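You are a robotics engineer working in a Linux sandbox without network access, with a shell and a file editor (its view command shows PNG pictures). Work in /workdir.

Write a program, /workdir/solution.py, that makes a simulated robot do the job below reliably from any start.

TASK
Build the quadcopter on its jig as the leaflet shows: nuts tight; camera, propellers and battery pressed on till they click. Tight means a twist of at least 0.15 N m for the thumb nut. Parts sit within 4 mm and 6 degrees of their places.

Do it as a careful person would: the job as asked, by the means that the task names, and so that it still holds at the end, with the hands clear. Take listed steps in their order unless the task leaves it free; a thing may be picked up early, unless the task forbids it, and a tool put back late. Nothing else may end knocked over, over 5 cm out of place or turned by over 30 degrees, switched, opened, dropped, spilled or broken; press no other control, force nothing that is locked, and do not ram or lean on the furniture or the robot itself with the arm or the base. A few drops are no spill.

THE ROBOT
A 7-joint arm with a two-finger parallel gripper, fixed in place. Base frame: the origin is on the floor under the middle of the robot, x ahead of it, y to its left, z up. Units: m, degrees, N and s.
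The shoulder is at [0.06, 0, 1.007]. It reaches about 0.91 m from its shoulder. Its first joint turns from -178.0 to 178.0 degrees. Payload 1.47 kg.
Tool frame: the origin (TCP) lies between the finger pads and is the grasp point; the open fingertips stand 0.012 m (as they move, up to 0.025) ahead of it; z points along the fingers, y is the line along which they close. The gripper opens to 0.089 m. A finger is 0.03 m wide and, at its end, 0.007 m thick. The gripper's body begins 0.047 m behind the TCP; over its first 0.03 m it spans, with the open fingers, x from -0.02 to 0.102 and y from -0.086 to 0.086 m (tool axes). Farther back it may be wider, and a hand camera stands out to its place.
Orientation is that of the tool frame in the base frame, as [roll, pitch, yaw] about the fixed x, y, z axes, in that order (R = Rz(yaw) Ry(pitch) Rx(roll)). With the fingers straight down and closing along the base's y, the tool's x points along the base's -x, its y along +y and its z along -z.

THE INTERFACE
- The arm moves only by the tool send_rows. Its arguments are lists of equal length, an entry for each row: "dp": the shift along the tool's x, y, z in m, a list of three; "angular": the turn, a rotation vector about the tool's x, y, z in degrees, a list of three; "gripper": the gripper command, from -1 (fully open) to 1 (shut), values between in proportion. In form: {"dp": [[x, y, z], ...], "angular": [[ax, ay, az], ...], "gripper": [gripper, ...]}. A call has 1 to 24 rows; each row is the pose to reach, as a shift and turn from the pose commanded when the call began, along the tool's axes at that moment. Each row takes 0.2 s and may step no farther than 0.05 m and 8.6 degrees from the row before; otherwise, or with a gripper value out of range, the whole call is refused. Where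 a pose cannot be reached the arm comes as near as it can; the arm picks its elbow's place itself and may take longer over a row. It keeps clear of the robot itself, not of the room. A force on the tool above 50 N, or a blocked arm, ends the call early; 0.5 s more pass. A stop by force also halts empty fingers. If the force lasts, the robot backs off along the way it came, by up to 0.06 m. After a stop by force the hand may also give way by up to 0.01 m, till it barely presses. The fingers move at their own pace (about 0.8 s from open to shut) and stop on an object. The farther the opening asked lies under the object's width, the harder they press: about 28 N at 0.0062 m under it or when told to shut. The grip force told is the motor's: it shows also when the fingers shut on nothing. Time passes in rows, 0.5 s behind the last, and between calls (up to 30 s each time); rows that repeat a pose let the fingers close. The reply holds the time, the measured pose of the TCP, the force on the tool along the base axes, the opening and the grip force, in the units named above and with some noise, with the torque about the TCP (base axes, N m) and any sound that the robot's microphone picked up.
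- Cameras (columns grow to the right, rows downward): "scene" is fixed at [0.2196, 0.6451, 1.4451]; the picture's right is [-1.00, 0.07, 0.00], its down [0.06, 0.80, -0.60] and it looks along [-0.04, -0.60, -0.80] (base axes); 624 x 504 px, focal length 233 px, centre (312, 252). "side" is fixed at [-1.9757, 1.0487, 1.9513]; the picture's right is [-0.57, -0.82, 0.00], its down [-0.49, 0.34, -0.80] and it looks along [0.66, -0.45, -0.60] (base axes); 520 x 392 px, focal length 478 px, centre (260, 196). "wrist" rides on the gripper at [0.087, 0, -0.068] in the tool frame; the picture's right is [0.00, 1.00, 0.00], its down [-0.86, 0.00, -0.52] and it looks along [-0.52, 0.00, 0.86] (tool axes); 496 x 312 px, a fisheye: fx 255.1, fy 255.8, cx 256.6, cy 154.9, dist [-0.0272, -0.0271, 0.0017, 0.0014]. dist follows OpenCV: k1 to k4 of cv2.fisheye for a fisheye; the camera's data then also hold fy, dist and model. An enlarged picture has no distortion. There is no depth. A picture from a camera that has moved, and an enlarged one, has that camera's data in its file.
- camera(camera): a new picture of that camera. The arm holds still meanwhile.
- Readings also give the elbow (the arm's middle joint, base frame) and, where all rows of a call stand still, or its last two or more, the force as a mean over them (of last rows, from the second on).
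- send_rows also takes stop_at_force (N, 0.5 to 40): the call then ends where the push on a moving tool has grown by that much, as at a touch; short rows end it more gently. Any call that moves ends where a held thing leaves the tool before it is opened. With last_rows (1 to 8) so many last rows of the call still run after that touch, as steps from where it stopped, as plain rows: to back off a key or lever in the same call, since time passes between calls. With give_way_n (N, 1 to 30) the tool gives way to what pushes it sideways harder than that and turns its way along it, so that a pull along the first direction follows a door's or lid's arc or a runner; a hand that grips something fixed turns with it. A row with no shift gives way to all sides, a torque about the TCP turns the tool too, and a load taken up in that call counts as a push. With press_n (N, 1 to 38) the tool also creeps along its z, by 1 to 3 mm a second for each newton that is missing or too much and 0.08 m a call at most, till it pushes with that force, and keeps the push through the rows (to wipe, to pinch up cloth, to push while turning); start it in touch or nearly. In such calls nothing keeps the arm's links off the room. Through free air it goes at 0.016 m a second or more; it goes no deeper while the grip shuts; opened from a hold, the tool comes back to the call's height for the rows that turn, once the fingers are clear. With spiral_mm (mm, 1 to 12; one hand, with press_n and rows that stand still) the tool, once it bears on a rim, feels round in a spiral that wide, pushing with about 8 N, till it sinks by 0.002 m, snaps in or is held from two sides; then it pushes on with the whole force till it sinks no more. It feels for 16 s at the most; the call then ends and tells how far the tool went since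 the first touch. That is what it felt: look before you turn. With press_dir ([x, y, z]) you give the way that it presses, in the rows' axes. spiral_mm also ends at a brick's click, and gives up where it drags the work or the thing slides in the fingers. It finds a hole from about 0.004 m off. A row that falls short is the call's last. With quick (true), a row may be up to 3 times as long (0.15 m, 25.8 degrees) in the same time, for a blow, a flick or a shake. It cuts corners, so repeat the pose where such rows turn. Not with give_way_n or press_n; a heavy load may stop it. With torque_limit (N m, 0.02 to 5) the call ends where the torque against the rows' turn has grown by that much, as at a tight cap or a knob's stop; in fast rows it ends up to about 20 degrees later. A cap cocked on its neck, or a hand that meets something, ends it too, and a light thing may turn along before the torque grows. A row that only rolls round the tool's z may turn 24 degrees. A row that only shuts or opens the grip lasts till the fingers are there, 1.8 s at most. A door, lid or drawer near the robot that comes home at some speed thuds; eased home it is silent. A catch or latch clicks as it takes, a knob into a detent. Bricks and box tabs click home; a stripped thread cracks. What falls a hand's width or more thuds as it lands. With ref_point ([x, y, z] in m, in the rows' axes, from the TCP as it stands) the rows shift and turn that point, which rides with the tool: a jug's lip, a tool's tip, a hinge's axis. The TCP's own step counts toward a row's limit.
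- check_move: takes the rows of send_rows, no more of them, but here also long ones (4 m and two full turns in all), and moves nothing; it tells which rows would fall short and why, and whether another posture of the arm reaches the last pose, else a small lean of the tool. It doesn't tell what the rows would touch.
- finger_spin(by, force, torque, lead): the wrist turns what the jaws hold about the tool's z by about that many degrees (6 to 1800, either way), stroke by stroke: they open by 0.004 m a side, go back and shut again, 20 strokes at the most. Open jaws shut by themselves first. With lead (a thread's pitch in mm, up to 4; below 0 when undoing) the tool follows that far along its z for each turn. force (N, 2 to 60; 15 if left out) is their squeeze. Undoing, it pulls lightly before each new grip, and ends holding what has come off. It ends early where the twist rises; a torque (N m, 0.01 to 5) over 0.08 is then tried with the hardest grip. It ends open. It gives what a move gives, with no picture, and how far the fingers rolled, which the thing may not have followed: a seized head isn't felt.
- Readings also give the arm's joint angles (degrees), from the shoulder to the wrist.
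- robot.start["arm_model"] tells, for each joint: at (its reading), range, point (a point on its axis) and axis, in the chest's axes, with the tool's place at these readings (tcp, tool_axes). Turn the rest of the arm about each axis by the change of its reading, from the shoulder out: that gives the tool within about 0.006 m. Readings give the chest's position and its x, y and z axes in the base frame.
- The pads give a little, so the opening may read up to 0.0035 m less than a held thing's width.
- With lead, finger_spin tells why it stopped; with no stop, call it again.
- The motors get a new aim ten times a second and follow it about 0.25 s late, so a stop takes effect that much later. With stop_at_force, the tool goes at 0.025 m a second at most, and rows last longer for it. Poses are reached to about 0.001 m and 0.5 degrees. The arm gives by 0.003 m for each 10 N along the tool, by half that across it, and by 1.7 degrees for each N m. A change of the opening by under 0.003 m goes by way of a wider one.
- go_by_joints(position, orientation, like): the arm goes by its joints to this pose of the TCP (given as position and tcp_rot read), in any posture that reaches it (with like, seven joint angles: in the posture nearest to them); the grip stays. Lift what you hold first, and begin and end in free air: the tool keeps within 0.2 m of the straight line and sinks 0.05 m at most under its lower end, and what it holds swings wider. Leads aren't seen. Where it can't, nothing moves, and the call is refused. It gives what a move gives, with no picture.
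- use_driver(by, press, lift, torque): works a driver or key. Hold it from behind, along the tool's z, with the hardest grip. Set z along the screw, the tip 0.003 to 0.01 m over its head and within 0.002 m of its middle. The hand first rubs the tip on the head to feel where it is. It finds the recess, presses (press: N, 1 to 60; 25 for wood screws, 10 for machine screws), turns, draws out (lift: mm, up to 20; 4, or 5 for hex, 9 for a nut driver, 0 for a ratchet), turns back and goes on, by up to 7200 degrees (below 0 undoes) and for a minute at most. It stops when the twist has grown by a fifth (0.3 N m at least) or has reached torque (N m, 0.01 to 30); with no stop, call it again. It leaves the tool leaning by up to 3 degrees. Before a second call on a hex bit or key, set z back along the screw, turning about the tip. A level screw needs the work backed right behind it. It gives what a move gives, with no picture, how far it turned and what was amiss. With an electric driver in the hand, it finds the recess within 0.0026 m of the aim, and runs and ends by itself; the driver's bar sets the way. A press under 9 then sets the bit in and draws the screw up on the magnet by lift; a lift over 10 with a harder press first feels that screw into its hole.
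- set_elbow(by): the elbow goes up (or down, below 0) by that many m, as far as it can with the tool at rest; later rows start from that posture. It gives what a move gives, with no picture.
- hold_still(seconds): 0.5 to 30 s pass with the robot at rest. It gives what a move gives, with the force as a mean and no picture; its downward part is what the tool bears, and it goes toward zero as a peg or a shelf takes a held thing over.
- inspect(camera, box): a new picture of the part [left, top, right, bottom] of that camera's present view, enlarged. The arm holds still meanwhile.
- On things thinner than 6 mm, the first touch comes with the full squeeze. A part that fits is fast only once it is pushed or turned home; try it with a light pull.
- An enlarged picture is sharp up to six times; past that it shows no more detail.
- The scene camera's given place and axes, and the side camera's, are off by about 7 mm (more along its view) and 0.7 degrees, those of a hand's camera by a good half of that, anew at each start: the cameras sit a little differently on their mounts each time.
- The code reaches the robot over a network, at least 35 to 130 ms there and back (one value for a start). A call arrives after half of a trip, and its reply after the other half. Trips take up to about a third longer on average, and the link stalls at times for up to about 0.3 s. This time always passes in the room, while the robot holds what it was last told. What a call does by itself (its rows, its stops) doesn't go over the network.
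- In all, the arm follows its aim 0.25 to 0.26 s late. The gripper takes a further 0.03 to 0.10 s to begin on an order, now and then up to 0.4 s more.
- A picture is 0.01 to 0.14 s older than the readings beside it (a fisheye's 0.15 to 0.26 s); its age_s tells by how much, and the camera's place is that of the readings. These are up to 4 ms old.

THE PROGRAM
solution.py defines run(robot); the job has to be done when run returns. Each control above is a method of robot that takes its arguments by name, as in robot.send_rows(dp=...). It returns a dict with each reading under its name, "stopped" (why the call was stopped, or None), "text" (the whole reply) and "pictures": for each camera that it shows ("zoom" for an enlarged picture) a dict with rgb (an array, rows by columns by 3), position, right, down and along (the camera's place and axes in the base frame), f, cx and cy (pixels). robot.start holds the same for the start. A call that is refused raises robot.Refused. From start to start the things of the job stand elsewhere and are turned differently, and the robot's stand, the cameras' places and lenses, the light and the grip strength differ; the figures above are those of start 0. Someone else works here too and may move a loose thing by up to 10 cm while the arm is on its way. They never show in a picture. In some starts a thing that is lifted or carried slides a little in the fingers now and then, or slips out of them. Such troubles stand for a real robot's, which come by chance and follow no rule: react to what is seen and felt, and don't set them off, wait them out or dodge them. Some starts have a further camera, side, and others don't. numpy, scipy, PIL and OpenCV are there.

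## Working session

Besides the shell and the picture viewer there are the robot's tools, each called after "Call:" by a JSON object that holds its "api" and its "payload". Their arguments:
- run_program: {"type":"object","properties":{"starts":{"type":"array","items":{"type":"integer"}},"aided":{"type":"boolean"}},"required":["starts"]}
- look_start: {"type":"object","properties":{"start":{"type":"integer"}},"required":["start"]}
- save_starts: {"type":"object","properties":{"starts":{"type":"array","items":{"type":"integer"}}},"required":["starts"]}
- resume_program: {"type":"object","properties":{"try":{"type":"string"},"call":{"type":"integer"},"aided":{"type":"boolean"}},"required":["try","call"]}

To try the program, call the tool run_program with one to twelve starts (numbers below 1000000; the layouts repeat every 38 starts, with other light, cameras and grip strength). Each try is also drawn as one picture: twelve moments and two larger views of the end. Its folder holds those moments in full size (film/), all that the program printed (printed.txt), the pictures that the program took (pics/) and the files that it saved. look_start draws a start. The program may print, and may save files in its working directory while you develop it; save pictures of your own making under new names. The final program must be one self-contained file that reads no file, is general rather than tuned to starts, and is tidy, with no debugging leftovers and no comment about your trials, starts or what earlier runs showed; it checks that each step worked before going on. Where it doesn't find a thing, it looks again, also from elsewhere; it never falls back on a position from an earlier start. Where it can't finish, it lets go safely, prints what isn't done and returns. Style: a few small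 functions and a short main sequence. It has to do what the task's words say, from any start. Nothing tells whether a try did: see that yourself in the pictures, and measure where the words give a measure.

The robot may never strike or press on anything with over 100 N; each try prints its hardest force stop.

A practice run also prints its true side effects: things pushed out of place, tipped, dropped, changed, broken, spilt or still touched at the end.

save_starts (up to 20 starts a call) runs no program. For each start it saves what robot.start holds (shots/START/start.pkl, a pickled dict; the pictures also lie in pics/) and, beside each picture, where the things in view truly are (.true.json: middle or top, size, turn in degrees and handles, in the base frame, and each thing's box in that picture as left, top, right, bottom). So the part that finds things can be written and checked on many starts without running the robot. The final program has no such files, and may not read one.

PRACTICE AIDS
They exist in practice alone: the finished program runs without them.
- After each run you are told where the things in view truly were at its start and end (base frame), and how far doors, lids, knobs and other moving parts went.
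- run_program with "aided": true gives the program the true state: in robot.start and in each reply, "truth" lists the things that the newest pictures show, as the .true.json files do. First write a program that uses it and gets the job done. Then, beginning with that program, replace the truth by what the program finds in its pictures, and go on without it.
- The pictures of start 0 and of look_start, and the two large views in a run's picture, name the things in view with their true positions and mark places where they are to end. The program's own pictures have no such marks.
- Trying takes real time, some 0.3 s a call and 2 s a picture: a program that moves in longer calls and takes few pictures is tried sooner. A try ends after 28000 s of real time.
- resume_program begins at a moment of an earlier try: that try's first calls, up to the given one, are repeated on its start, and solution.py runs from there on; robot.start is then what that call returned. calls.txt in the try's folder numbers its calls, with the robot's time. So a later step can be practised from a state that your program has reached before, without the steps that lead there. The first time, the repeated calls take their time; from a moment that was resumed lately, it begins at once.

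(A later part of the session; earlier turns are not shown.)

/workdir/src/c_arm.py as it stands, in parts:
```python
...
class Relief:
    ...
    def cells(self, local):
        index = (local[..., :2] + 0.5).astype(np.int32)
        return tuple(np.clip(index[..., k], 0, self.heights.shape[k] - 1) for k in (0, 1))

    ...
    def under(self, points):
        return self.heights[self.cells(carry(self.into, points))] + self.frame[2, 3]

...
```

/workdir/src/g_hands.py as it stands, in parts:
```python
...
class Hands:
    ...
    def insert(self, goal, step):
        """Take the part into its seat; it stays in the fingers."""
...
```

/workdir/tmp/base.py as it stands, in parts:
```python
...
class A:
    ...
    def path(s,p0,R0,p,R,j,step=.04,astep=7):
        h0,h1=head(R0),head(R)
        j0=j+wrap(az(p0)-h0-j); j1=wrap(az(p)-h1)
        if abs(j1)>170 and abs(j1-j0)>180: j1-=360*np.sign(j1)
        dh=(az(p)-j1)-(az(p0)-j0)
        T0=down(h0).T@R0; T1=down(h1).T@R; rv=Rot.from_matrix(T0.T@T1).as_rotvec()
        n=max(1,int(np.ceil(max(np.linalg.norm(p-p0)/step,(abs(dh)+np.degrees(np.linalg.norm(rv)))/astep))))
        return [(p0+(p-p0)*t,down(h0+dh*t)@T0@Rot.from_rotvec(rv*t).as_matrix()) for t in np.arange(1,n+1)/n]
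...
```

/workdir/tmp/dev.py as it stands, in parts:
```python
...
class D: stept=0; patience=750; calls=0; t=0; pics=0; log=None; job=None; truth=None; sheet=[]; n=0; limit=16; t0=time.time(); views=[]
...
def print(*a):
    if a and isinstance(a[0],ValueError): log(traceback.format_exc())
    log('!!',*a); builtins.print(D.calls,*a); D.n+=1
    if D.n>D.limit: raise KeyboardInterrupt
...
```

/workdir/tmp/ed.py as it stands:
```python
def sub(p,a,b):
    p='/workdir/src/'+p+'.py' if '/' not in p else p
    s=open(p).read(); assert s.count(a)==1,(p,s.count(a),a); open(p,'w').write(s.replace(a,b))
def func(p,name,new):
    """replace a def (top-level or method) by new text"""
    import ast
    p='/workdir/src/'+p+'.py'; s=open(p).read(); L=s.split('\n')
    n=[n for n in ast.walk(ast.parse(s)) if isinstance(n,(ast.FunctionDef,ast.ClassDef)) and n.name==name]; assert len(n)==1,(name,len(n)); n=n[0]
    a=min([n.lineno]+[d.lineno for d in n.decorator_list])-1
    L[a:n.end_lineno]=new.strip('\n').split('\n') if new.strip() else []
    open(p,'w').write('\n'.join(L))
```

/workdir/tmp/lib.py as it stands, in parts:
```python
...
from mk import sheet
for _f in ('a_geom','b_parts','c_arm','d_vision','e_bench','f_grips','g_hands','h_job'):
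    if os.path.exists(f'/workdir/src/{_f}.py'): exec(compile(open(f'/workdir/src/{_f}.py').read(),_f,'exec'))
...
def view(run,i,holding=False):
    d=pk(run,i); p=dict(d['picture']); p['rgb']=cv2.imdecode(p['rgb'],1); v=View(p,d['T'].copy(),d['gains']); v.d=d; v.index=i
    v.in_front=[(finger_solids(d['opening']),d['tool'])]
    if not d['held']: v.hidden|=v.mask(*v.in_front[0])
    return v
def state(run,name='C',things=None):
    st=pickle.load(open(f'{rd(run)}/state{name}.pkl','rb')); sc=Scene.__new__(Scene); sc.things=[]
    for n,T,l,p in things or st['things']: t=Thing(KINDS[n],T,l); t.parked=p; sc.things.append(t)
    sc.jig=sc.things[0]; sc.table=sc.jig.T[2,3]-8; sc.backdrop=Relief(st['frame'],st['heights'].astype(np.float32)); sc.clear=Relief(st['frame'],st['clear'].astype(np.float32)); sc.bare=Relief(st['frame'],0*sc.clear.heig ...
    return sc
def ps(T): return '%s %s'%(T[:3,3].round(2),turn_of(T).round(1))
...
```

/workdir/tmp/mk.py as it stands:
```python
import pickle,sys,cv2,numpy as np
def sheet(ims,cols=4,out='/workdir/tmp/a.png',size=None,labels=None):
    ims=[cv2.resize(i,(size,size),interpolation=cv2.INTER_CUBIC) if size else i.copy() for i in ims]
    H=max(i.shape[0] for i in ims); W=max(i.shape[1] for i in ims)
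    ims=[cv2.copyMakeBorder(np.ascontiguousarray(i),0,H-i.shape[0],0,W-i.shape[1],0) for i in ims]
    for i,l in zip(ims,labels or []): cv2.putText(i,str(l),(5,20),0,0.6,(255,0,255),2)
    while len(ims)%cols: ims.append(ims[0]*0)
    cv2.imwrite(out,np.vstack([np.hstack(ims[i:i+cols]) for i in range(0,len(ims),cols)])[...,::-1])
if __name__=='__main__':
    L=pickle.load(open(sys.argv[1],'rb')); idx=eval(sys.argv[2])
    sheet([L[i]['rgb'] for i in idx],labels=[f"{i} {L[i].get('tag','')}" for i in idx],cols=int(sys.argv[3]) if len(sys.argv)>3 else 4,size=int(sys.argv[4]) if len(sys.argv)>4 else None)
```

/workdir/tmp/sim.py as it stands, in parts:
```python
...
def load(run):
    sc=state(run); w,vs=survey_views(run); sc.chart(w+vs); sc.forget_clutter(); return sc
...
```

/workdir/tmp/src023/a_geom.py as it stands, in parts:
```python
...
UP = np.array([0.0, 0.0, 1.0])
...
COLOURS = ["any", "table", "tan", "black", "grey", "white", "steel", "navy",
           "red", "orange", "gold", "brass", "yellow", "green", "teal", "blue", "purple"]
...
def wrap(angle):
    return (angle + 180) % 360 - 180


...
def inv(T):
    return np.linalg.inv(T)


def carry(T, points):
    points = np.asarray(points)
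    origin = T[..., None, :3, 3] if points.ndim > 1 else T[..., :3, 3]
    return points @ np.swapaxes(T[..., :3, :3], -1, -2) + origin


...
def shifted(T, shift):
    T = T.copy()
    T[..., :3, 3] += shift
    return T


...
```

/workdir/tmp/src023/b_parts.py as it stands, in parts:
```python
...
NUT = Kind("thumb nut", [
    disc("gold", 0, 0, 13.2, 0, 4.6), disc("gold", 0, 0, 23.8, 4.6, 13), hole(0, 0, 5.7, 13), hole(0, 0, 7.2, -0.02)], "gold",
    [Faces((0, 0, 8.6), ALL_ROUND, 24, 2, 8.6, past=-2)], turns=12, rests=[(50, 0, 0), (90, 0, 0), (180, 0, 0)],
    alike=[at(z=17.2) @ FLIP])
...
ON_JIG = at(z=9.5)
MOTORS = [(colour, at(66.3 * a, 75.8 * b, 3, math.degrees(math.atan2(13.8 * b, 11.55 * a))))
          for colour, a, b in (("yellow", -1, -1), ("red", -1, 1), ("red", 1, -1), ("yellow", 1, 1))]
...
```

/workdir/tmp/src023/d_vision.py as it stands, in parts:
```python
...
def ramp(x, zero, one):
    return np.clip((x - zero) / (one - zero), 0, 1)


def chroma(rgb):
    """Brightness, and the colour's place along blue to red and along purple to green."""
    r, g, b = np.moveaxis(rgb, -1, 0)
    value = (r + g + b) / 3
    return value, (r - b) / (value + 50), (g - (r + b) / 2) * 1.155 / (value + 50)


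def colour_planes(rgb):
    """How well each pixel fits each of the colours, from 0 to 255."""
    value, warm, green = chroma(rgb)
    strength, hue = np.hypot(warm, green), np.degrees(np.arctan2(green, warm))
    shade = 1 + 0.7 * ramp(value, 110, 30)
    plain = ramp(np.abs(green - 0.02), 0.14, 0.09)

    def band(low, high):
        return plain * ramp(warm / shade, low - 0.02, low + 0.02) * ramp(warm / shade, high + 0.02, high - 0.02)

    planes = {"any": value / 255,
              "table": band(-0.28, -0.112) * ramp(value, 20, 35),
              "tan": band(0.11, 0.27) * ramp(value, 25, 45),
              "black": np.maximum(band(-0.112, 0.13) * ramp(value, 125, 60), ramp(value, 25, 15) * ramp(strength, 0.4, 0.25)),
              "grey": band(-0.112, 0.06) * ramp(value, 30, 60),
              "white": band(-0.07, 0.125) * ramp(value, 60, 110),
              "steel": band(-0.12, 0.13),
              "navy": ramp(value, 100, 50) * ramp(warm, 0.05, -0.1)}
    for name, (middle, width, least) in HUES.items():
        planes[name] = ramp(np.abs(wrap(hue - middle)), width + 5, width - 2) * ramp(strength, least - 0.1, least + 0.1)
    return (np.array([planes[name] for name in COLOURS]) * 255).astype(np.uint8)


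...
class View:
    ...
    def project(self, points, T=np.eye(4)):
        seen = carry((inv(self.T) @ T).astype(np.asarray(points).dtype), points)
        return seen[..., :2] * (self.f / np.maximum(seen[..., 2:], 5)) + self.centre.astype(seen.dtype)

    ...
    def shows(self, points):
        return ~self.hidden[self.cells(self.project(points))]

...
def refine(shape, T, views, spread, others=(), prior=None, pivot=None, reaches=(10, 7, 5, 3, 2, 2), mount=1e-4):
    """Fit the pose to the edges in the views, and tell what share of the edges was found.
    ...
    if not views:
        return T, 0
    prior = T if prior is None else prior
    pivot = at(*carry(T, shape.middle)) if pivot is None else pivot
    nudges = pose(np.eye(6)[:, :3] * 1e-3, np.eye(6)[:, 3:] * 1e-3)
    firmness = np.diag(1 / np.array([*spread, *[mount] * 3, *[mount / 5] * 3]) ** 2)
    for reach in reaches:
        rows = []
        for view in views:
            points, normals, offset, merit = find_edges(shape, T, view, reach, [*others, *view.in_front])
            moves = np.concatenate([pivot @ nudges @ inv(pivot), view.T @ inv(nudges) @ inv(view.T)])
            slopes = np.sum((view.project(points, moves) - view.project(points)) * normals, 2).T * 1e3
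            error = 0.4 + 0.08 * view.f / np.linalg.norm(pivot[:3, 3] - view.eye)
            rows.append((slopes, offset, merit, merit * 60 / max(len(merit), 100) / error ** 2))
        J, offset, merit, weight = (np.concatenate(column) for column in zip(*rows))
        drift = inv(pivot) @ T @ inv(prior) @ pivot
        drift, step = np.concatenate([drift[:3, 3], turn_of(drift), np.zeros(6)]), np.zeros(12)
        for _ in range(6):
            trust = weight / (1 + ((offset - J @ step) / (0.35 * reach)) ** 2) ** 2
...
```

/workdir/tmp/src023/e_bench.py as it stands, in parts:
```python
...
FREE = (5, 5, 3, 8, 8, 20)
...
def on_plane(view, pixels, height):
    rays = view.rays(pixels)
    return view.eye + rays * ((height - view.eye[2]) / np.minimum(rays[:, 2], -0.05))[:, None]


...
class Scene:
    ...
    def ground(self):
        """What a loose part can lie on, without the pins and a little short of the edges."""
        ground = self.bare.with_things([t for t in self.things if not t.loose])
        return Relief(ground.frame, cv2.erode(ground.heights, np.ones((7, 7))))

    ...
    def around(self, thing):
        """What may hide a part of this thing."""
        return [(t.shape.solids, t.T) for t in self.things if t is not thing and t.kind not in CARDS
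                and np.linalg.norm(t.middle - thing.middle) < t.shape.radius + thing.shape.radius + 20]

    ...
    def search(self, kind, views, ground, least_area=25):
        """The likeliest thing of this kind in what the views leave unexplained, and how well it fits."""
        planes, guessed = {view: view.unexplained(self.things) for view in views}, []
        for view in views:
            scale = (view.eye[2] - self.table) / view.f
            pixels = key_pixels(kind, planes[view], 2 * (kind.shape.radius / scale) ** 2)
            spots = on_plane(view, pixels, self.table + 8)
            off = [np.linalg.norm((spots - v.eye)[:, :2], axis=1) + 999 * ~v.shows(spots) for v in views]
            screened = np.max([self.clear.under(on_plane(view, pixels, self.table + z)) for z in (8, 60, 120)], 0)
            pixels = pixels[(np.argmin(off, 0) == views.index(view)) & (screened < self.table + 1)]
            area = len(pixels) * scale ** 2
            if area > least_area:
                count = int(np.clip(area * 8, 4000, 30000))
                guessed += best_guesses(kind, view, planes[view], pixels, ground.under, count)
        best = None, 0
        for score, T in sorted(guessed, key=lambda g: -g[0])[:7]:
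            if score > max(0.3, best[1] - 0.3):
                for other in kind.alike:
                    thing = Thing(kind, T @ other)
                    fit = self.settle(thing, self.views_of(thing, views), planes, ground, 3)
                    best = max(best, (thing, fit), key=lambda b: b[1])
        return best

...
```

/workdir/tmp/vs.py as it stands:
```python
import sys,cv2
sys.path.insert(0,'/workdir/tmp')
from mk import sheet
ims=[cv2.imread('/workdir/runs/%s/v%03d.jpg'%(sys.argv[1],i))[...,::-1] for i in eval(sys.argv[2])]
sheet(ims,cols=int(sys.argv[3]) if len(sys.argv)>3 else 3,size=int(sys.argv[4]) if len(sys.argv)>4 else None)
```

View /workdir/tmp/a.png

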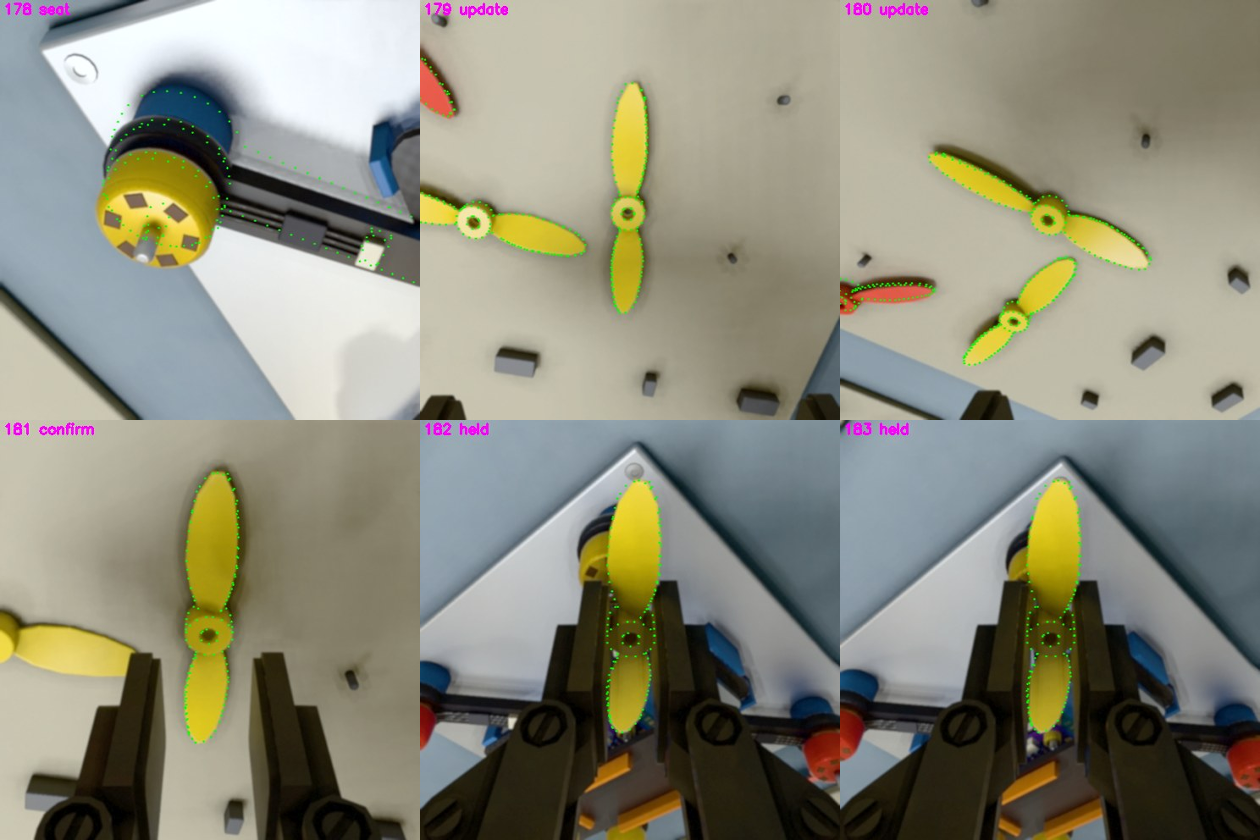

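```bash
cd /workdir && cat > tmp/t1.py <<'E'
import sys; sys.path.insert(0,'/workdir/tmp')
from lib import *
run='023_start85'
for pair in ((171,172),(177,178),(186,187)):
    vs=[view(run,i) for i in pair]; sc=state(run,'14',vs[1].d['things'])
    t=min([t for t in sc.things if t.kind.name=='yellow motor arm'],key=lambda t:np.linalg.norm(carry(inv(sc.jig.T),t.T[:3,3])[:2]-(-66,-76)))
    for lift in (0,4,8):
        T,f=refine(t.shape,shifted(t.T,lift*UP),vs,FREE,sc.around(t),reaches=(24,16,10,7,5,3,2))
        print(pair,lift,'%.2f'%f,ps(inv(t.T)@T))
E
python tmp/t1.py; grep -v "  \. " runs/023_start85/out.txt | sed -n '/STEP 1 /,/STEP 2 /p;/STEP 13/,/STEP 14/p' | cut -c1-160; sed -n '/STEP 13/,/STEP 14/p' runs/023_start85/out.txt | tail -62 | cut -c1-170;  python tmp/vs.py 023_start85 "[171,172,177,178,186,187]" 3 420
```

```text
(171, 172) 0 0.71 [-0.08  4.79  0.84] [-0.1 -0.   3. ]
(171, 172) 4 0.71 [-0.09  4.78  0.85] [-0.2  0.   3. ]
(171, 172) 8 0.70 [-0.1   4.78  0.86] [-0.2  0.   2.9]
(177, 178) 0 0.69 [-0.07  4.73  0.84] [ 0.1 -0.2  2.9]
(177, 178) 4 0.69 [-0.1   4.7   0.82] [-0.1 -0.1  2.9]
(177, 178) 8 0.69 [-0.11  4.68  0.82] [-0.2 -0.1  2.9]
(186, 187) 0 0.69 [ 0.4  -0.44  0.66] [-0.1 -0.1 -0.2]
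(186, 187) 4 0.69 [ 0.39 -0.45  0.66] [-0.1 -0.1 -0.2]
(186, 187) 8 0.69 [ 0.39 -0.46  0.67] [-0.1 -0.1 -0.2]
 109  191.7 ==== STEP 1 yellow motor arm real 248 cpu 33 mem 505
 113  198.8 find yellow motor arm fit0.95 at[ -55. -190.   13.] t0  [39, 40]
 113  198.8 pick yellow motor arm w14 m0.92 drop0.0 pitch0 roll0 tip[-60.   0.   3.] to [-67. -76.  12.]
 118  211.2 confirm True 41 [ 0.02 -0.11 -0.16] [-0.  0.  0.]
 121  216.5    left -0.7
 125  222.9 held 42 0.19  | 0.77 d[ 0.2 -0.   0.1] r[-0.  -0.2 -0.3] | 0.77 d[ 0.2 -0.  -0.1] r[ 0.  -0.2 -0.3] 
 130  229.5    left 3.8
 130  229.5 lowered True 2.0
 130  229.5 inserted [-0.47 -0.27  1.96] [-0.1  0.  -0. ]
 138  239.9 check yellow motor arm True 0.78 0.79 [-0.23 -0.56  0.51] [ 0.   0.  -0.3] 44 
 138  239.9 BUILT yellow motor arm [-0.23 -0.56 -0.  ] [ 0.   0.  -0.3] 
 138  239.9 ==== STEP 2 red motor arm real 300 cpu 35 mem 505
 647 1101.1 ==== STEP 13 thumb nut real 1353 cpu 74 mem 505
 651 1108.1 find thumb nut fit1.04 at[ 32. 185.   3.] t0  [165, 166]
 651 1108.1 pick thumb nut w24 m1.18 drop0.0 pitch0 roll0 tip[0.  0.  6.3] to [44.  0. 49.]
 654 1117.2 confirm True 167 [-0.48  0.15  0.55] [ 0.3  2.1 -0.9]
 657 1122.3    left 0.5
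 663 1135.8 held 168 0.52  | 0.58 d[-0.4 -0.1 -0.3] r[-0.1  0.6 -0. ] | 0.60 d[-0.3  0.1 -0.6] r[0.8 2.4 0.7] 
 668 1143.6    left 5.9
 668 1143.6 lowered True 4.1
 668 1143.6 inserted [-0.68 -0.14  4.14] [ 0.1  0.2 -0.1]
 670 1147.5 turned 291 of 291 (23, 0.2) M 0.03
 676 1158.4 turned 290 of 290 (23, 0.2) M 0.02
 682 1169.0 turned 289 of 289 (23, 0.2) M 0.04
 688 1179.9 turned 290 of 290 (23, 0.2) M 0.03
 694 1190.6 turned 290 of 290 (23, 0.2) M 0.01
 700 1202.0 turned 290 of 290 (23, 0.2) M 0.01
 706 1211.1 turned 61 of 61 (23, 0.2) M 0.02
 714 1222.2 check thumb nut True 0.59 0.64 [-0.21  0.16 -0.07] [-0.   0.  -0.5] 170 
 714 1222.2 BUILT thumb nut [-0.24  0.12  0.  ] [-0.   0.1  9.5] 
 716 1227.9    left -0.3
 722 1238.1 turned 299 of 299 (13, 0.24) M 0.00
 728 1252.1 turned 239 of 288 (13, 0.235) M -0.10
 734 1260.4 turned 17 of 290 (13, 0.22999999999999998) M -0.05
 737 1263.8 TIGHT False
 739 1268.2    left -0.2
 745 1278.2 turned 298 of 298 (13, 0.24) M 0.06
 751 1291.0 turned 92 of 280 (13, 0.235) M -0.12
 757 1298.2 turned 14 of 291 (13, 0.22999999999999998) M 0.00
 760 1301.6 TIGHT False
 762 1306.0    left -0.7
 768 1311.9 turned 3 of 300 (13, 0.24) M -0.04
 771 1315.4 TIGHT True
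 771 1315.4 ==== STEP 14 yellow propeller real 1787 cpu 76 mem 505
 722 1238.1 turned 299 of 299 (13, 0.24) M 0.00
 723 1239.4   . send_rows 2 {} z827.0 j36,13,138 F [0.5, 0.4, -0.3] M [0.01, -0.03, 0.01] o33.5 g0  
 724 1242.6   . send_rows 13 {} z827.0 j-3,18,-138 F [0.6, 0.2, 0.0] M [-0.02, 0.02, -0.02] o33.5 g0  
 725 1243.5   . send_rows 2 {} z828.2 j-3,17,-138 F [0.3, 0.3, -0.2] M [-0.03, -0.02, -0.02] o33.5 g0  
 726 1244.9   . send_rows 2 {} z828.3 j-3,17,-138 F [-0.1, 0.0, -0.4] M [-0.01, 0.01, 0.01] o24.0 g28  
 727 1245.7   . send_rows 1 {} z828.2 j-3,17,-138 F [-1.5, -1.1, 1.7] M [0.0, 0.02, 0.0] o24.0 g28  
 728 1252.1   . send_rows 23 {'torque_limit': 0.235} z828.0 j30,13,100 F [1.3, -0.2, 0.2] M [0.01, -0.04, -0.1] o23.2 g28 STOP row 21: the torque grew by the amount asked
 728 1252.1 turned 239 of 288 (13, 0.235) M -0.10
 729 1253.3   . send_rows 2 {} z827.8 j30,13,100 F [0.3, 0.7, 0.0] M [0.04, -0.03, 0.01] o33.6 g0  
 730 1256.1   . send_rows 11 {} z827.8 j-2,17,-140 F [-0.7, 0.3, -0.7] M [0.0, -0.03, 0.02] o33.6 g0  
 731 1257.1   . send_rows 2 {} z828.6 j-1,17,-140 F [-0.7, -0.7, 0.0] M [0.02, -0.03, 0.02] o33.6 g0  
 732 1258.5   . send_rows 2 {} z828.8 j-1,17,-140 F [0.4, 0.4, -0.4] M [-0.02, 0.02, -0.03] o24.1 g28  
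 733 1259.3   . send_rows 1 {} z828.8 j-1,17,-140 F [-0.3, -1.6, 2.6] M [-0.04, 0.01, 0.02] o24.1 g28  
 734 1260.4   . send_rows 23 {'torque_limit': 0.22999999999999998} z828.5 j1,16,-123 F [-0.2, -0.4, -0.8] M [0.02, -0.03, -0.05] o23.4 g28 STOP row 3: the torque grew by 
 734 1260.4 turned 17 of 290 (13, 0.22999999999999998) M -0.05
 735 1261.6   . send_rows 2 {} z828.5 j1,16,-123 F [0.4, 0.1, -0.2] M [0.02, -0.03, -0.02] o31.4 g0  
 736 1262.8   . send_rows 3 {} z842.2 j1,14,-125 F [0.6, 0.6, -0.3] M [0.05, 0.02, 0.03] o31.4 g0  
 737 1263.8   . send_rows 2 {} z860.2 j-0,12,-126 F [-0.4, -0.1, -0.7] M [-0.02, 0.01, 0.03] o31.4 g0  
 737 1263.8 TIGHT False
 738 1265.8   . send_rows 7 {} z851.0 j7,31,-136 F [-0.6, -0.6, -0.2] M [-0.03, 0.01, -0.01] o33.7 g0  
 739 1268.2   . send_rows 9 {'stop_at_force': 4.0} z828.1 j8,33,-135 F [0.3, 0.0, -0.2] M [0.02, -0.01, -0.01] o33.7 g0  
 739 1268.2    left -0.2
 740 1269.2   . send_rows 2 {} z828.0 j8,33,-135 F [-0.3, -0.1, -0.9] M [-0.02, 0.05, 0.0] o33.7 g0  
 741 1270.0   . send_rows 1 {} z828.5 j6,34,-149 F [0.0, -1.0, -0.7] M [-0.02, -0.01, -0.02] o33.7 g0  
 742 1271.0   . send_rows 2 {} z828.2 j6,34,-148 F [-0.5, -0.2, 0.1] M [0.0, -0.05, 0.05] o33.7 g0  
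 743 1272.2   . send_rows 2 {} z828.3 j6,34,-148 F [0.0, 0.1, 0.1] M [0.03, -0.01, 0.0] o24.0 g28  
 744 1273.0   . send_rows 1 {} z828.3 j6,34,-148 F [-0.4, 0.1, 2.9] M [-0.02, 0.02, 0.0] o24.0 g28  
 745 1278.2   . send_rows 23 {'torque_limit': 0.24} z827.4 j51,28,128 F [0.7, 0.0, 2.5] M [-0.03, 0.02, 0.06] o24.0 g28  
 745 1278.2 turned 298 of 298 (13, 0.24) M 0.06
 746 1279.8   . send_rows 2 {} z825.9 j51,28,128 F [0.7, -0.4, -0.5] M [-0.02, -0.04, 0.03] o34.1 g0  
 747 1283.0   . send_rows 13 {} z826.3 j9,32,-130 F [-0.1, 0.1, -0.5] M [-0.03, 0.03, 0.0] o34.1 g0  
 748 1284.0   . send_rows 2 {} z827.4 j8,32,-130 F [0.1, 0.7, 0.6] M [0.0, -0.01, 0.01] o34.1 g0  
 749 1285.4   . send_rows 2 {} z827.5 j8,32,-130 F [0.1, 1.7, 0.3] M [0.02, -0.01, 0.02] o23.8 g28  
 750 1286.2   . send_rows 1 {} z827.5 j8,32,-130 F [-2.2, -1.0, 2.9] M [0.02, 0.05, -0.05] o23.8 g28  
 751 1291.0   . send_rows 22 {'torque_limit': 0.235} z827.3 j24,28,-38 F [-0.1, 0.5, 1.5] M [0.04, -0.01, -0.12] o23.9 g28 STOP row 9: the torque grew by the amount asked
 751 1291.0 turned 92 of 280 (13, 0.235) M -0.12
 752 1292.2   . send_rows 2 {} z827.6 j24,28,-38 F [-0.1, -0.5, -0.5] M [0.0, 0.02, 0.0] o34.0 g0  
 753 1293.7   . send_rows 5 {} z827.8 j6,33,-141 F [0.6, -0.9, 0.2] M [0.02, 0.0, -0.01] o34.0 g0  
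 754 1294.7   . send_rows 2 {} z829.0 j6,33,-141 F [-0.5, -0.2, -0.3] M [-0.02, 0.03, 0.01] o34.0 g0  
 755 1296.3   . send_rows 2 {} z829.0 j6,33,-141 F [-0.3, -0.5, 1.2] M [0.05, 0.02, -0.03] o24.1 g28  
 756 1297.1   . send_rows 1 {} z829.0 j6,33,-141 F [-0.7, 0.0, 3.2] M [0.03, 0.04, 0.0] o24.1 g28  
 757 1298.2   . send_rows 23 {'torque_limit': 0.22999999999999998} z828.3 j8,32,-127 F [-0.5, 1.5, 0.1] M [0.05, -0.03, 0.0] o23.1 g27 STOP row 3: the torque grew by the 
 757 1298.2 turned 14 of 291 (13, 0.22999999999999998) M 0.00
 758 1299.4   . send_rows 2 {} z828.2 j8,32,-127 F [-0.9, -0.7, 0.3] M [0.01, 0.05, 0.0] o30.2 g0  
 759 1300.6   . send_rows 3 {} z843.7 j8,31,-128 F [-0.5, 0.3, 0.8] M [0.01, 0.03, -0.01] o30.2 g0  
 760 1301.6   . send_rows 2 {} z860.7 j7,29,-129 F [-0.6, 0.8, -0.3] M [0.01, 0.01, 0.02] o30.2 g0  
 760 1301.6 TIGHT False
 761 1303.6   . send_rows 7 {} z850.3 j-4,15,-141 F [-0.1, 0.3, 0.2] M [-0.02, -0.01, 0.01] o33.4 g0  
 762 1306.0   . send_rows 9 {'stop_at_force': 4.0} z827.7 j-3,17,-139 F [0.6, 0.7, 1.4] M [0.01, 0.0, 0.02] o33.4 g0  
 762 1306.0    left -0.7
 763 1307.0   . send_rows 2 {} z827.9 j-3,17,-139 F [-0.4, -1.1, -0.5] M [-0.04, 0.01, -0.04] o33.4 g0  
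 764 1307.8   . send_rows 1 {} z828.0 j-5,18,-150 F [-0.5, -0.6, 0.1] M [0.02, -0.03, 0.01] o33.4 g0  
 765 1308.8   . send_rows 2 {} z827.9 j-5,18,-150 F [0.1, 0.0, 0.5] M [0.01, 0.03, 0.0] o33.4 g0  
 766 1310.2   . send_rows 2 {} z828.0 j-5,18,-150 F [-0.2, 1.4, -0.5] M [-0.02, 0.03, 0.03] o23.1 g28  
 767 1311.0   . send_rows 1 {} z828.0 j-5,18,-150 F [-0.3, -0.2, 2.1] M [-0.01, -0.01, 0.01] o23.1 g28  
 768 1311.9   . send_rows 24 {'torque_limit': 0.24} z827.7 j-4,18,-147 F [0.1, -0.1, -0.3] M [0.03, -0.05, -0.04] o23.8 g28 STOP row 2: the torque grew by the amount aske
 768 1311.9 turned 3 of 300 (13, 0.24) M -0.04
 769 1313.3   . send_rows 2 {} z827.6 j-4,18,-147 F [-0.1, -0.1, 0.0] M [-0.05, -0.02, -0.01] o31.6 g0  
 770 1314.5   . send_rows 3 {} z841.4 j-5,16,-148 F [-0.2, 0.1, -0.4] M [0.03, 0.04, -0.02] o31.6 g0  
 771 1315.4   . send_rows 2 {} z859.3 j-6,14,-150 F [0.0, 0.4, -0.3] M [0.04, -0.01, 0.02] o31.6 g0  
 771 1315.4 TIGHT True
 771 1315.4 ==== STEP 14 yellow propeller real 1787 cpu 76 mem 505
```

View /workdir/tmp/a.png

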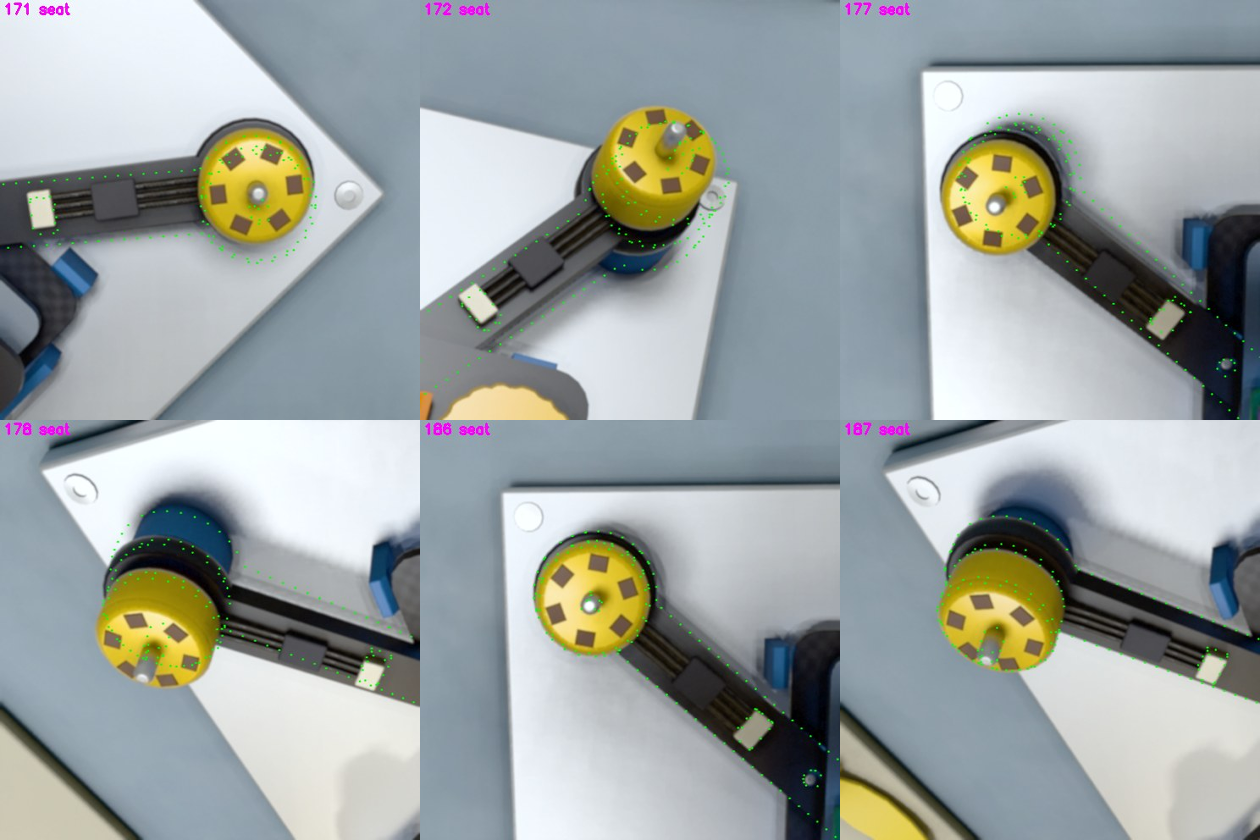

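```bash
cd /workdir && cat > tmp/t2.py <<'E'
import sys,glob; sys.path.insert(0,'/workdir/tmp')
from lib import *
al=[]
for f in sorted(glob.glob('runs/0[12]*/state18.pkl')):
    st=pickle.load(open(f,'rb')); th=st['things']; jig=th[0][1]; bot=[T for n,T,l,p in th if n=='bottom plate'][0]
    o=[];oj=[]
    for n,T,l,p in th:
        if 'propeller' in n and not l:
            for ref,lst in ((bot,o),(jig@ON_JIG,oj)):
                d=min((inv(ref@s)@T for c,s in MOTORS),key=lambda D:np.linalg.norm(D[:2,3])); lst.append(d[1,3])
    al+=o; print(f[5:16],np.round(o,1),np.round(oj,1))
al=np.abs(al); print(len(al),[(k,(al>k).sum()) for k in (1,2,3,4)])
E
python tmp/t2.py
```

```text
017_start10 [ 0.3 -0.5  0.1 -0.5] [-0.1 -0.2 -0.7 -0.6]
020_start0/ [ 3.   1.6  2.  -2.3] [ 2.5  1.8  1.9 -1.7]
020_start1/ [-0.1  1.4  1.6  1.8] [-0.1  1.4  1.4  1.6]
020_start12 [ 2.6  2.2  2.5 -0.2] [ 2.2  2.1  2.3 -0.1]
020_start18 [ 0.6  0.8  1.9 -1.8] [-0.1  1.2  0.8 -1.8]
020_start4/ [2.8 1.1 1.8 0.1] [2.7 1.  1.8 0. ]
020_start5/ [0.2 1.7 1.7 2.2] [-0.2  1.   1.6  1.8]
020_start6/ [1.4 1.5 1.9 0.6] [ 1.1  0.7  1.9 -0. ]
020_start7/ [2.6 1.2 1.9 0.5] [2.1 1.3 1.8 1. ]
021_start40 [0.8 1.6 1.3 0.3] [ 1.3  1.6  1.3 -0.2]
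021_start41 [2.6 2.5 1.3 1.2] [2.6 1.9 1.7 1. ]
021_start43 [-0.3  1.2  1.6  1.3] [-0.5  1.4  1.   1.1]
021_start47 [3.1 2.2 2.4 1.4] [2.3 1.8 1.9 1.3]
021_start48 [ 0.5  0.8  1.5 -1.1] [ 0.4  1.1  1.4 -0.8]
021_start51 [ 0.7 -1.1  2.   1.3] [ 0.3 -1.   1.2  1.1]
021_start53 [ 1.3  1.1  1.1 -1.3] [ 1.1  1.5  0.5 -1.3]
021_start57 [ 0.5  1.9  1.2 -1.4] [ 0.1  1.8  1.4 -0.9]
023_start20 [ 1.8  1.2  1.5 -1.9] [ 1.2  1.4  1.2 -1.5]
023_start21 [ 0.6  0.4  1.7 -1.6] [ 0.2  0.5  1.5 -1.2]
023_start22 [0.7 0.4 0.8 0.4] [0.6 0.8 1.1 1.1]
023_start23 [ 1.9  0.   1.  -1.2] [ 1.6  0.4  1.1 -0.4]
023_start24 [-1.   0.3  1.6  1.9] [-1.   0.7  1.2  1.8]
023_start25 [0.3 1.7 1.  2.2] [0.3 2.  0.8 2.3]
023_start27 [2.  2.2 2.4 0.6] [2.  1.9 2.6 0.6]
023_start84 [-0.3  1.2  2.1  2.3] [-0.3  1.5  1.4  2. ]
023_start85 [-1.9  1.1  1.  -1. ] [-2.   0.6  1.1 -1.3]
104 [(1, np.int64(72)), (2, np.int64(19)), (3, np.int64(2)), (4, np.int64(0))]
```

```bash
cd /workdir && cat > tmp/t3.py <<'E'
import sys,glob; sys.path.insert(0,'/workdir/tmp')
from lib import *
run='023_start25'
sc=state(run,'13'); P=carry(sc.jig.T,(155,101,-2))[None]
print(P,[ (z,sc.clear.under(P)-sc.table) for z in (0,)], sc.backdrop.under(P)-sc.table)
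ims=[]
for f in sorted(glob.glob(f'runs/{run}/p*.pkl')):
    i=int(f[-7:-4])
    if not (i<36 or 138<i<219): continue
    v=view(run,i)
    if v.shows(P)[0]:
        u=v.project(P)[0]; sc8=[(sc.clear.under(on_plane(v,u[None],sc.table+z))-sc.table)[0] for z in (8,60,120)]
        print(i,u.round(),v.size,np.round(sc8),v.planes[COLOURS.index('gold')][int(u[1])-8:int(u[1])+8,int(u[0])-8:int(u[0])+8].mean().round())
        im=v.rgb.copy(); cv2.circle(im,tuple(int(x) for x in u),30,(255,0,255),1); cv2.putText(im,str(i),(4,20),0,.7,(255,0,255),2); ims.append(cv2.resize(im,(320,320)))
ims=ims[:16]+[np.zeros((320,320,3),np.uint8)]*(-len(ims[:16])%4)
cv2.imwrite('tmp/a.png',np.vstack([np.hstack(ims[k:k+4]) for k in range(0,len(ims),4)])[...,::-1])
E
python tmp/t3.py
```

```text
[[460.06 112.41 746.23]] [(0, array([-0.23]))] [-0.23]
2 [300. 294.] [496 496] [-0. -0. -0.] 78.0
8 [454. 348.] [496 496] [-0. -0. -0.] 39.0
13 [391.  89.] [496 496] [-0. -0. -0.] 161.0
14 [330. 266.] [496 496] [-0. -0. -0.] 3.0
17 [310. 101.] [496 496] [-0. -0. -0.] 253.0
18 [300. 358.] [496 496] [-0. -0. -0.] 161.0
145 [291. 384.] [496 496] [-0. -0. -0.] 253.0
146 [109. 182.] [496 496] [-0. -0. -0.] 157.0
162 [329. 351.] [496 496] [-0. -0. -0.] 249.0
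163 [117. 197.] [496 496] [-0. -0. -0.] 49.0
175 [326. 340.] [496 496] [-0. -0. -0.] 248.0
176 [126. 330.] [496 496] [-0. -0. -0.] 44.0
189 [433. 279.] [496 496] [-0. -0. -0.] 255.0
190 [190. 370.] [496 496] [-0. -0. -0.] 44.0
193 [407. 488.] [496 496] [-0. -0. -0.] 247.0
194 [423. 372.] [496 496] [-0. -0. -0.] 253.0
204 [356. 172.] [496 496] [-0. -0. -0.] 248.0
205 [223. 322.] [496 496] [-0. -0. -0.] 214.0
216 [244. 247.] [496 496] [-0. -0. -0.] 142.0
217 [247. 249.] [496 496] [-0. -0. -0.] 253.0
218 [249. 248.] [496 496] [-0. -0. -0.] 255.0
```

View /workdir/tmp/a.png

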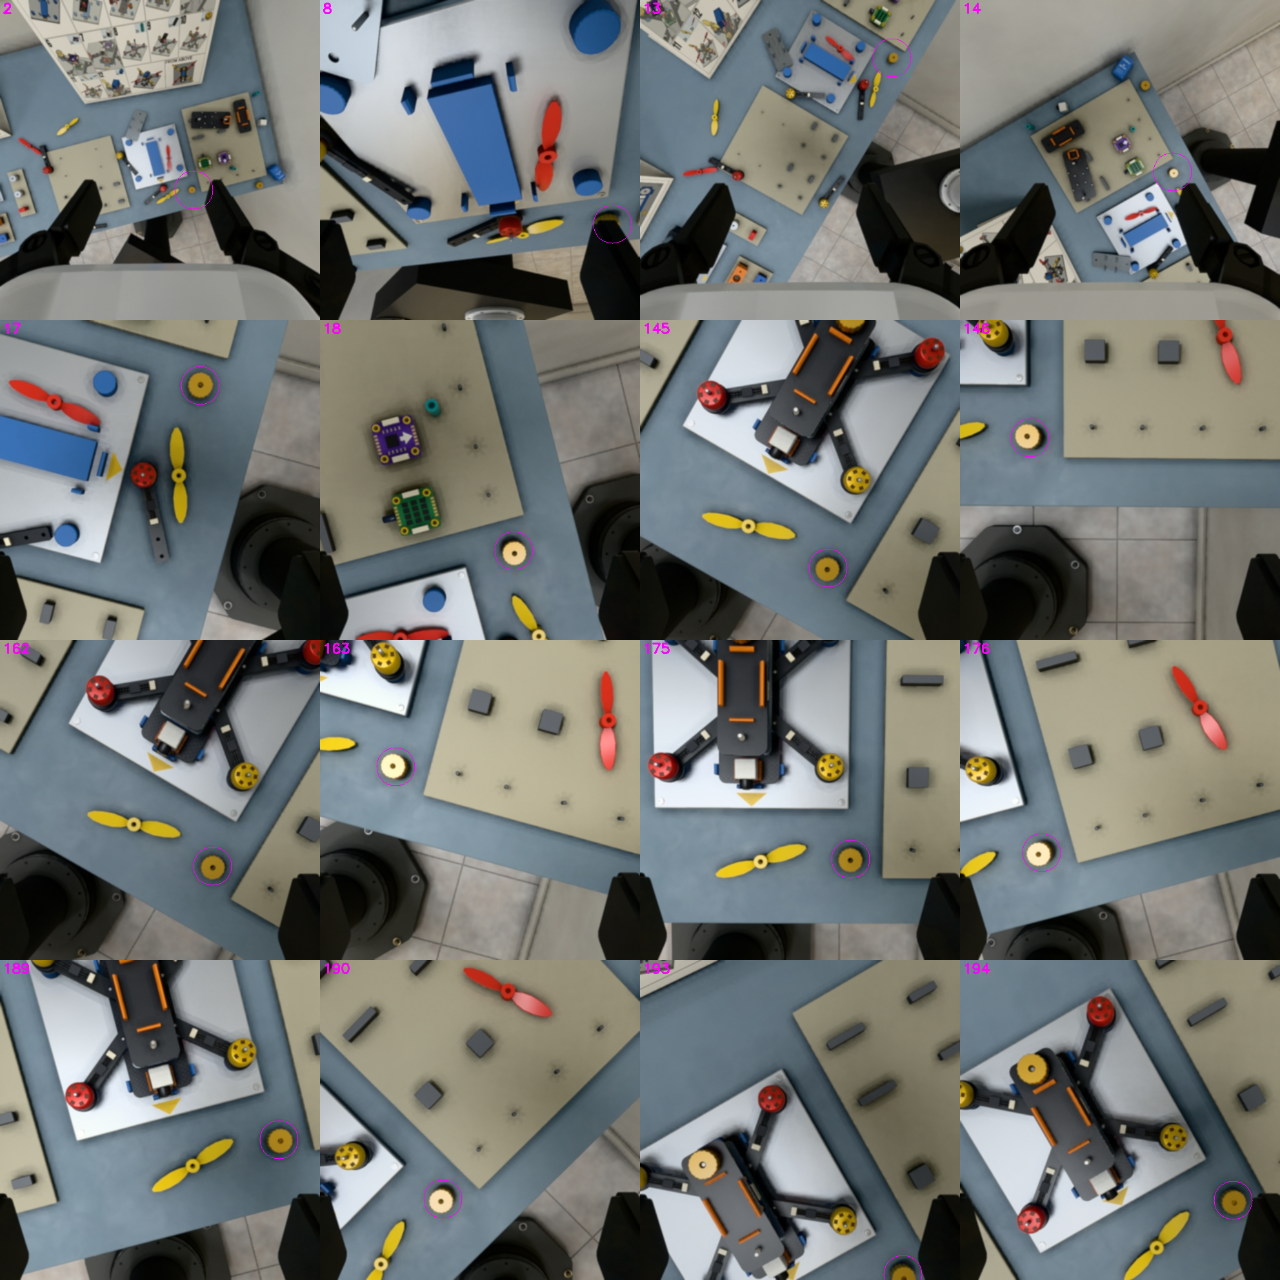

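```bash
cd /workdir && cp -r src tmp/src024 && cat > tmp/t4.py <<'E'
import sys,glob; sys.path.insert(0,'/workdir/tmp')
from lib import *
run='023_start25'
for ids in (range(15,28),range(143,157),range(160,173),range(173,186),range(187,200)):
    vs=[view(run,i) for i in ids]; sc=state(run,'13',vs[-1].d['things']); sc.things=[t for t in sc.things if not(t.kind is NUT and t.loose and np.linalg.norm(carry(inv(sc.jig.T),t.middle)[:2]-(203,344))>20)]
    t0=time.time(); t,f=sc.search(NUT,vs,sc.ground()); print(ids,t and carry(inv(sc.jig.T),t.middle).round(),'%.2f'%f,'%.1fs'%(time.time()-t0))
P=carry(sc.jig.T,(155,101,4))[None]
for i in (14,18,146,163,176,190,216,17):
    v=view(run,i); u=v.project(P)[0].astype(int); px=v.rgb[u[1]-6:u[1]+7,u[0]+5:u[0]+9].reshape(-1,3).astype(float); c=np.median(px,0); val,w,g=chroma(c); print(i,c,v.gains,'%.0f %.2f %.0f'%(val,np.hypot(w,g),np.degrees(np.arctan2(g,w))))
E
python tmp/t4.py
python - <<'E'
import sys; sys.path.insert(0,'tmp')
from ed import *
sub('e_bench',"""        for view in views:
            scale = (view.eye[2] - self.table) / view.f
""","""        vivid = {view: cv2.blur(planes[view][COLOURS.index(kind.key)], (25, 25)) + 12.0 for view in views}
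        for view in views:
            scale = (view.eye[2] - self.table) / view.f
""")
sub('e_bench',"""            off = [np.linalg.norm((spots - v.eye)[:, :2], axis=1) + 999 * ~v.shows(spots) for v in views]
""","""            off = [(100 + np.linalg.norm((spots - v.eye)[:, :2], axis=1)) / vivid[v][v.cells(v.project(spots))]
                   + 999 * ~v.shows(spots) for v in views]
""")
E
python tmp/t4.py | head -5
```

```text
range(15, 28) [203. 343.  -1.] 1.04 1.9s
range(143, 157) [-351.  261.    4.] 0.96 1.2s
range(160, 173) [155. 100.   3.] 0.56 1.0s
range(173, 186) [156. 101.  -5.] 0.63 0.7s
range(187, 200) [157. 101.   1.] 0.61 0.4s
14 [161.  155.5 135. ] [1.02 1.   0.98] 150 0.14 18
18 [238.  205.5 141. ] [1.02 1.   0.98] 195 0.40 11
146 [238.  204.  134.5] [1.02 1.   0.98] 192 0.44 11
163 [255. 249. 196.] [1.02 1.   0.98] 233 0.23 25
176 [255. 236. 190.] [1.02 1.   0.98] 227 0.24 13
190 [248. 222. 177.] [1.02 1.   0.98] 216 0.27 9
216 [17.5 10.5  2. ] [1.02 1.   0.98] 10 0.26 3
17 [170. 131.  31.] [1.02 1.   0.98] 111 0.89 14
range(15, 28) [203. 343.  -1.] 1.04 1.4s
range(143, 157) [-351.  261.    4.] 0.96 0.9s
range(160, 173) [156. 102.  -6.] 0.54 0.6s
range(173, 186) [156. 101.  -5.] 0.63 0.7s
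range(187, 200) [155. 100.  -3.] 0.81 1.3s
```

```bash
cd /workdir && python - <<'E'
import sys; sys.path.insert(0,'tmp')
from ed import *
sub('d_vision',"""    shade = 1 + 0.7 * ramp(value, 110, 30)
""","""    shade, glare = 1 + 0.7 * ramp(value, 110, 30), ramp(value, 180, 230)
""")
sub('d_vision',"""        planes[name] = ramp(np.abs(wrap(hue - middle)), width + 5, width - 2) * ramp(strength, least - 0.1, least + 0.1)
""","""        planes[name] = (ramp(np.abs(wrap(hue - middle)) - 6 * glare, width + 5, width - 2)
                        * ramp(strength * (1 + glare), least - 0.1, least + 0.1))
""")
E
python tmp/t4.py | head -5
cat > tmp/t5.py <<'E'
import sys,glob,random; sys.path.insert(0,'/workdir/tmp')
from lib import *
old={}; exec(open('tmp/src024/a_geom.py').read()+open('tmp/src024/d_vision.py').read(),old)
fs=sorted(glob.glob('runs/02*/p*.pkl')); random.seed(1); fs=random.sample(fs,900); R=[]
for f in fs:
    d=pickle.load(open(f,'rb')); rgb=cv2.GaussianBlur(cv2.imdecode(d['picture']['rgb'],1).astype(np.float32),(0,0),.7)[::2,::2]*d['gains']
    a,b=old['colour_planes'](rgb),colour_planes(rgb); inc=((b>140)&(a<=140))[8:]
    R.append((inc.any(0).mean(),f,COLOURS[8+inc.sum((1,2)).argmax()],rgb.clip(0,255).astype(np.uint8),inc.any(0)))
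R.sort(key=lambda r:-r[0]); ims=[]
for r in R[:12]:
    print('%.3f'%r[0],r[1],r[2]); im=r[3].copy(); im2=im.copy(); im2[r[4]]=(255,0,255); ims.append(np.hstack([cv2.resize(im,(220,220)),cv2.resize(im2,(220,220))]))
cv2.imwrite('tmp/a.png',np.vstack([np.hstack(ims[k:k+3]) for k in range(0,12,3)])[...,::-1])
E
python tmp/t5.py
```

```text
range(15, 28) [203. 343.  -1.] 1.04 1.4s
range(143, 157) [155. 100.  -2.] 1.00 0.9s
range(160, 173) [156. 101.  -0.] 1.01 0.6s
range(173, 186) [156. 100.  -1.] 0.99 0.7s
range(187, 200) [155. 100.  -2.] 0.96 1.3s
0.100 runs/023_start22/p122.pkl orange
0.065 runs/020_start6/p146.pkl yellow
0.017 runs/023_start21/p193.pkl gold
0.016 runs/020_start1/p129.pkl yellow
0.007 runs/021_start48/p151.pkl yellow
0.007 runs/021_start41/p153.pkl gold
0.006 runs/021_start41/p139.pkl brass
0.006 runs/023_start27/p095.pkl yellow
0.005 runs/023_start20/p142.pkl gold
0.005 runs/021_start49/p335.pkl gold
0.005 runs/023_start27/p119.pkl yellow
0.005 runs/020_start12/p185.pkl yellow
```

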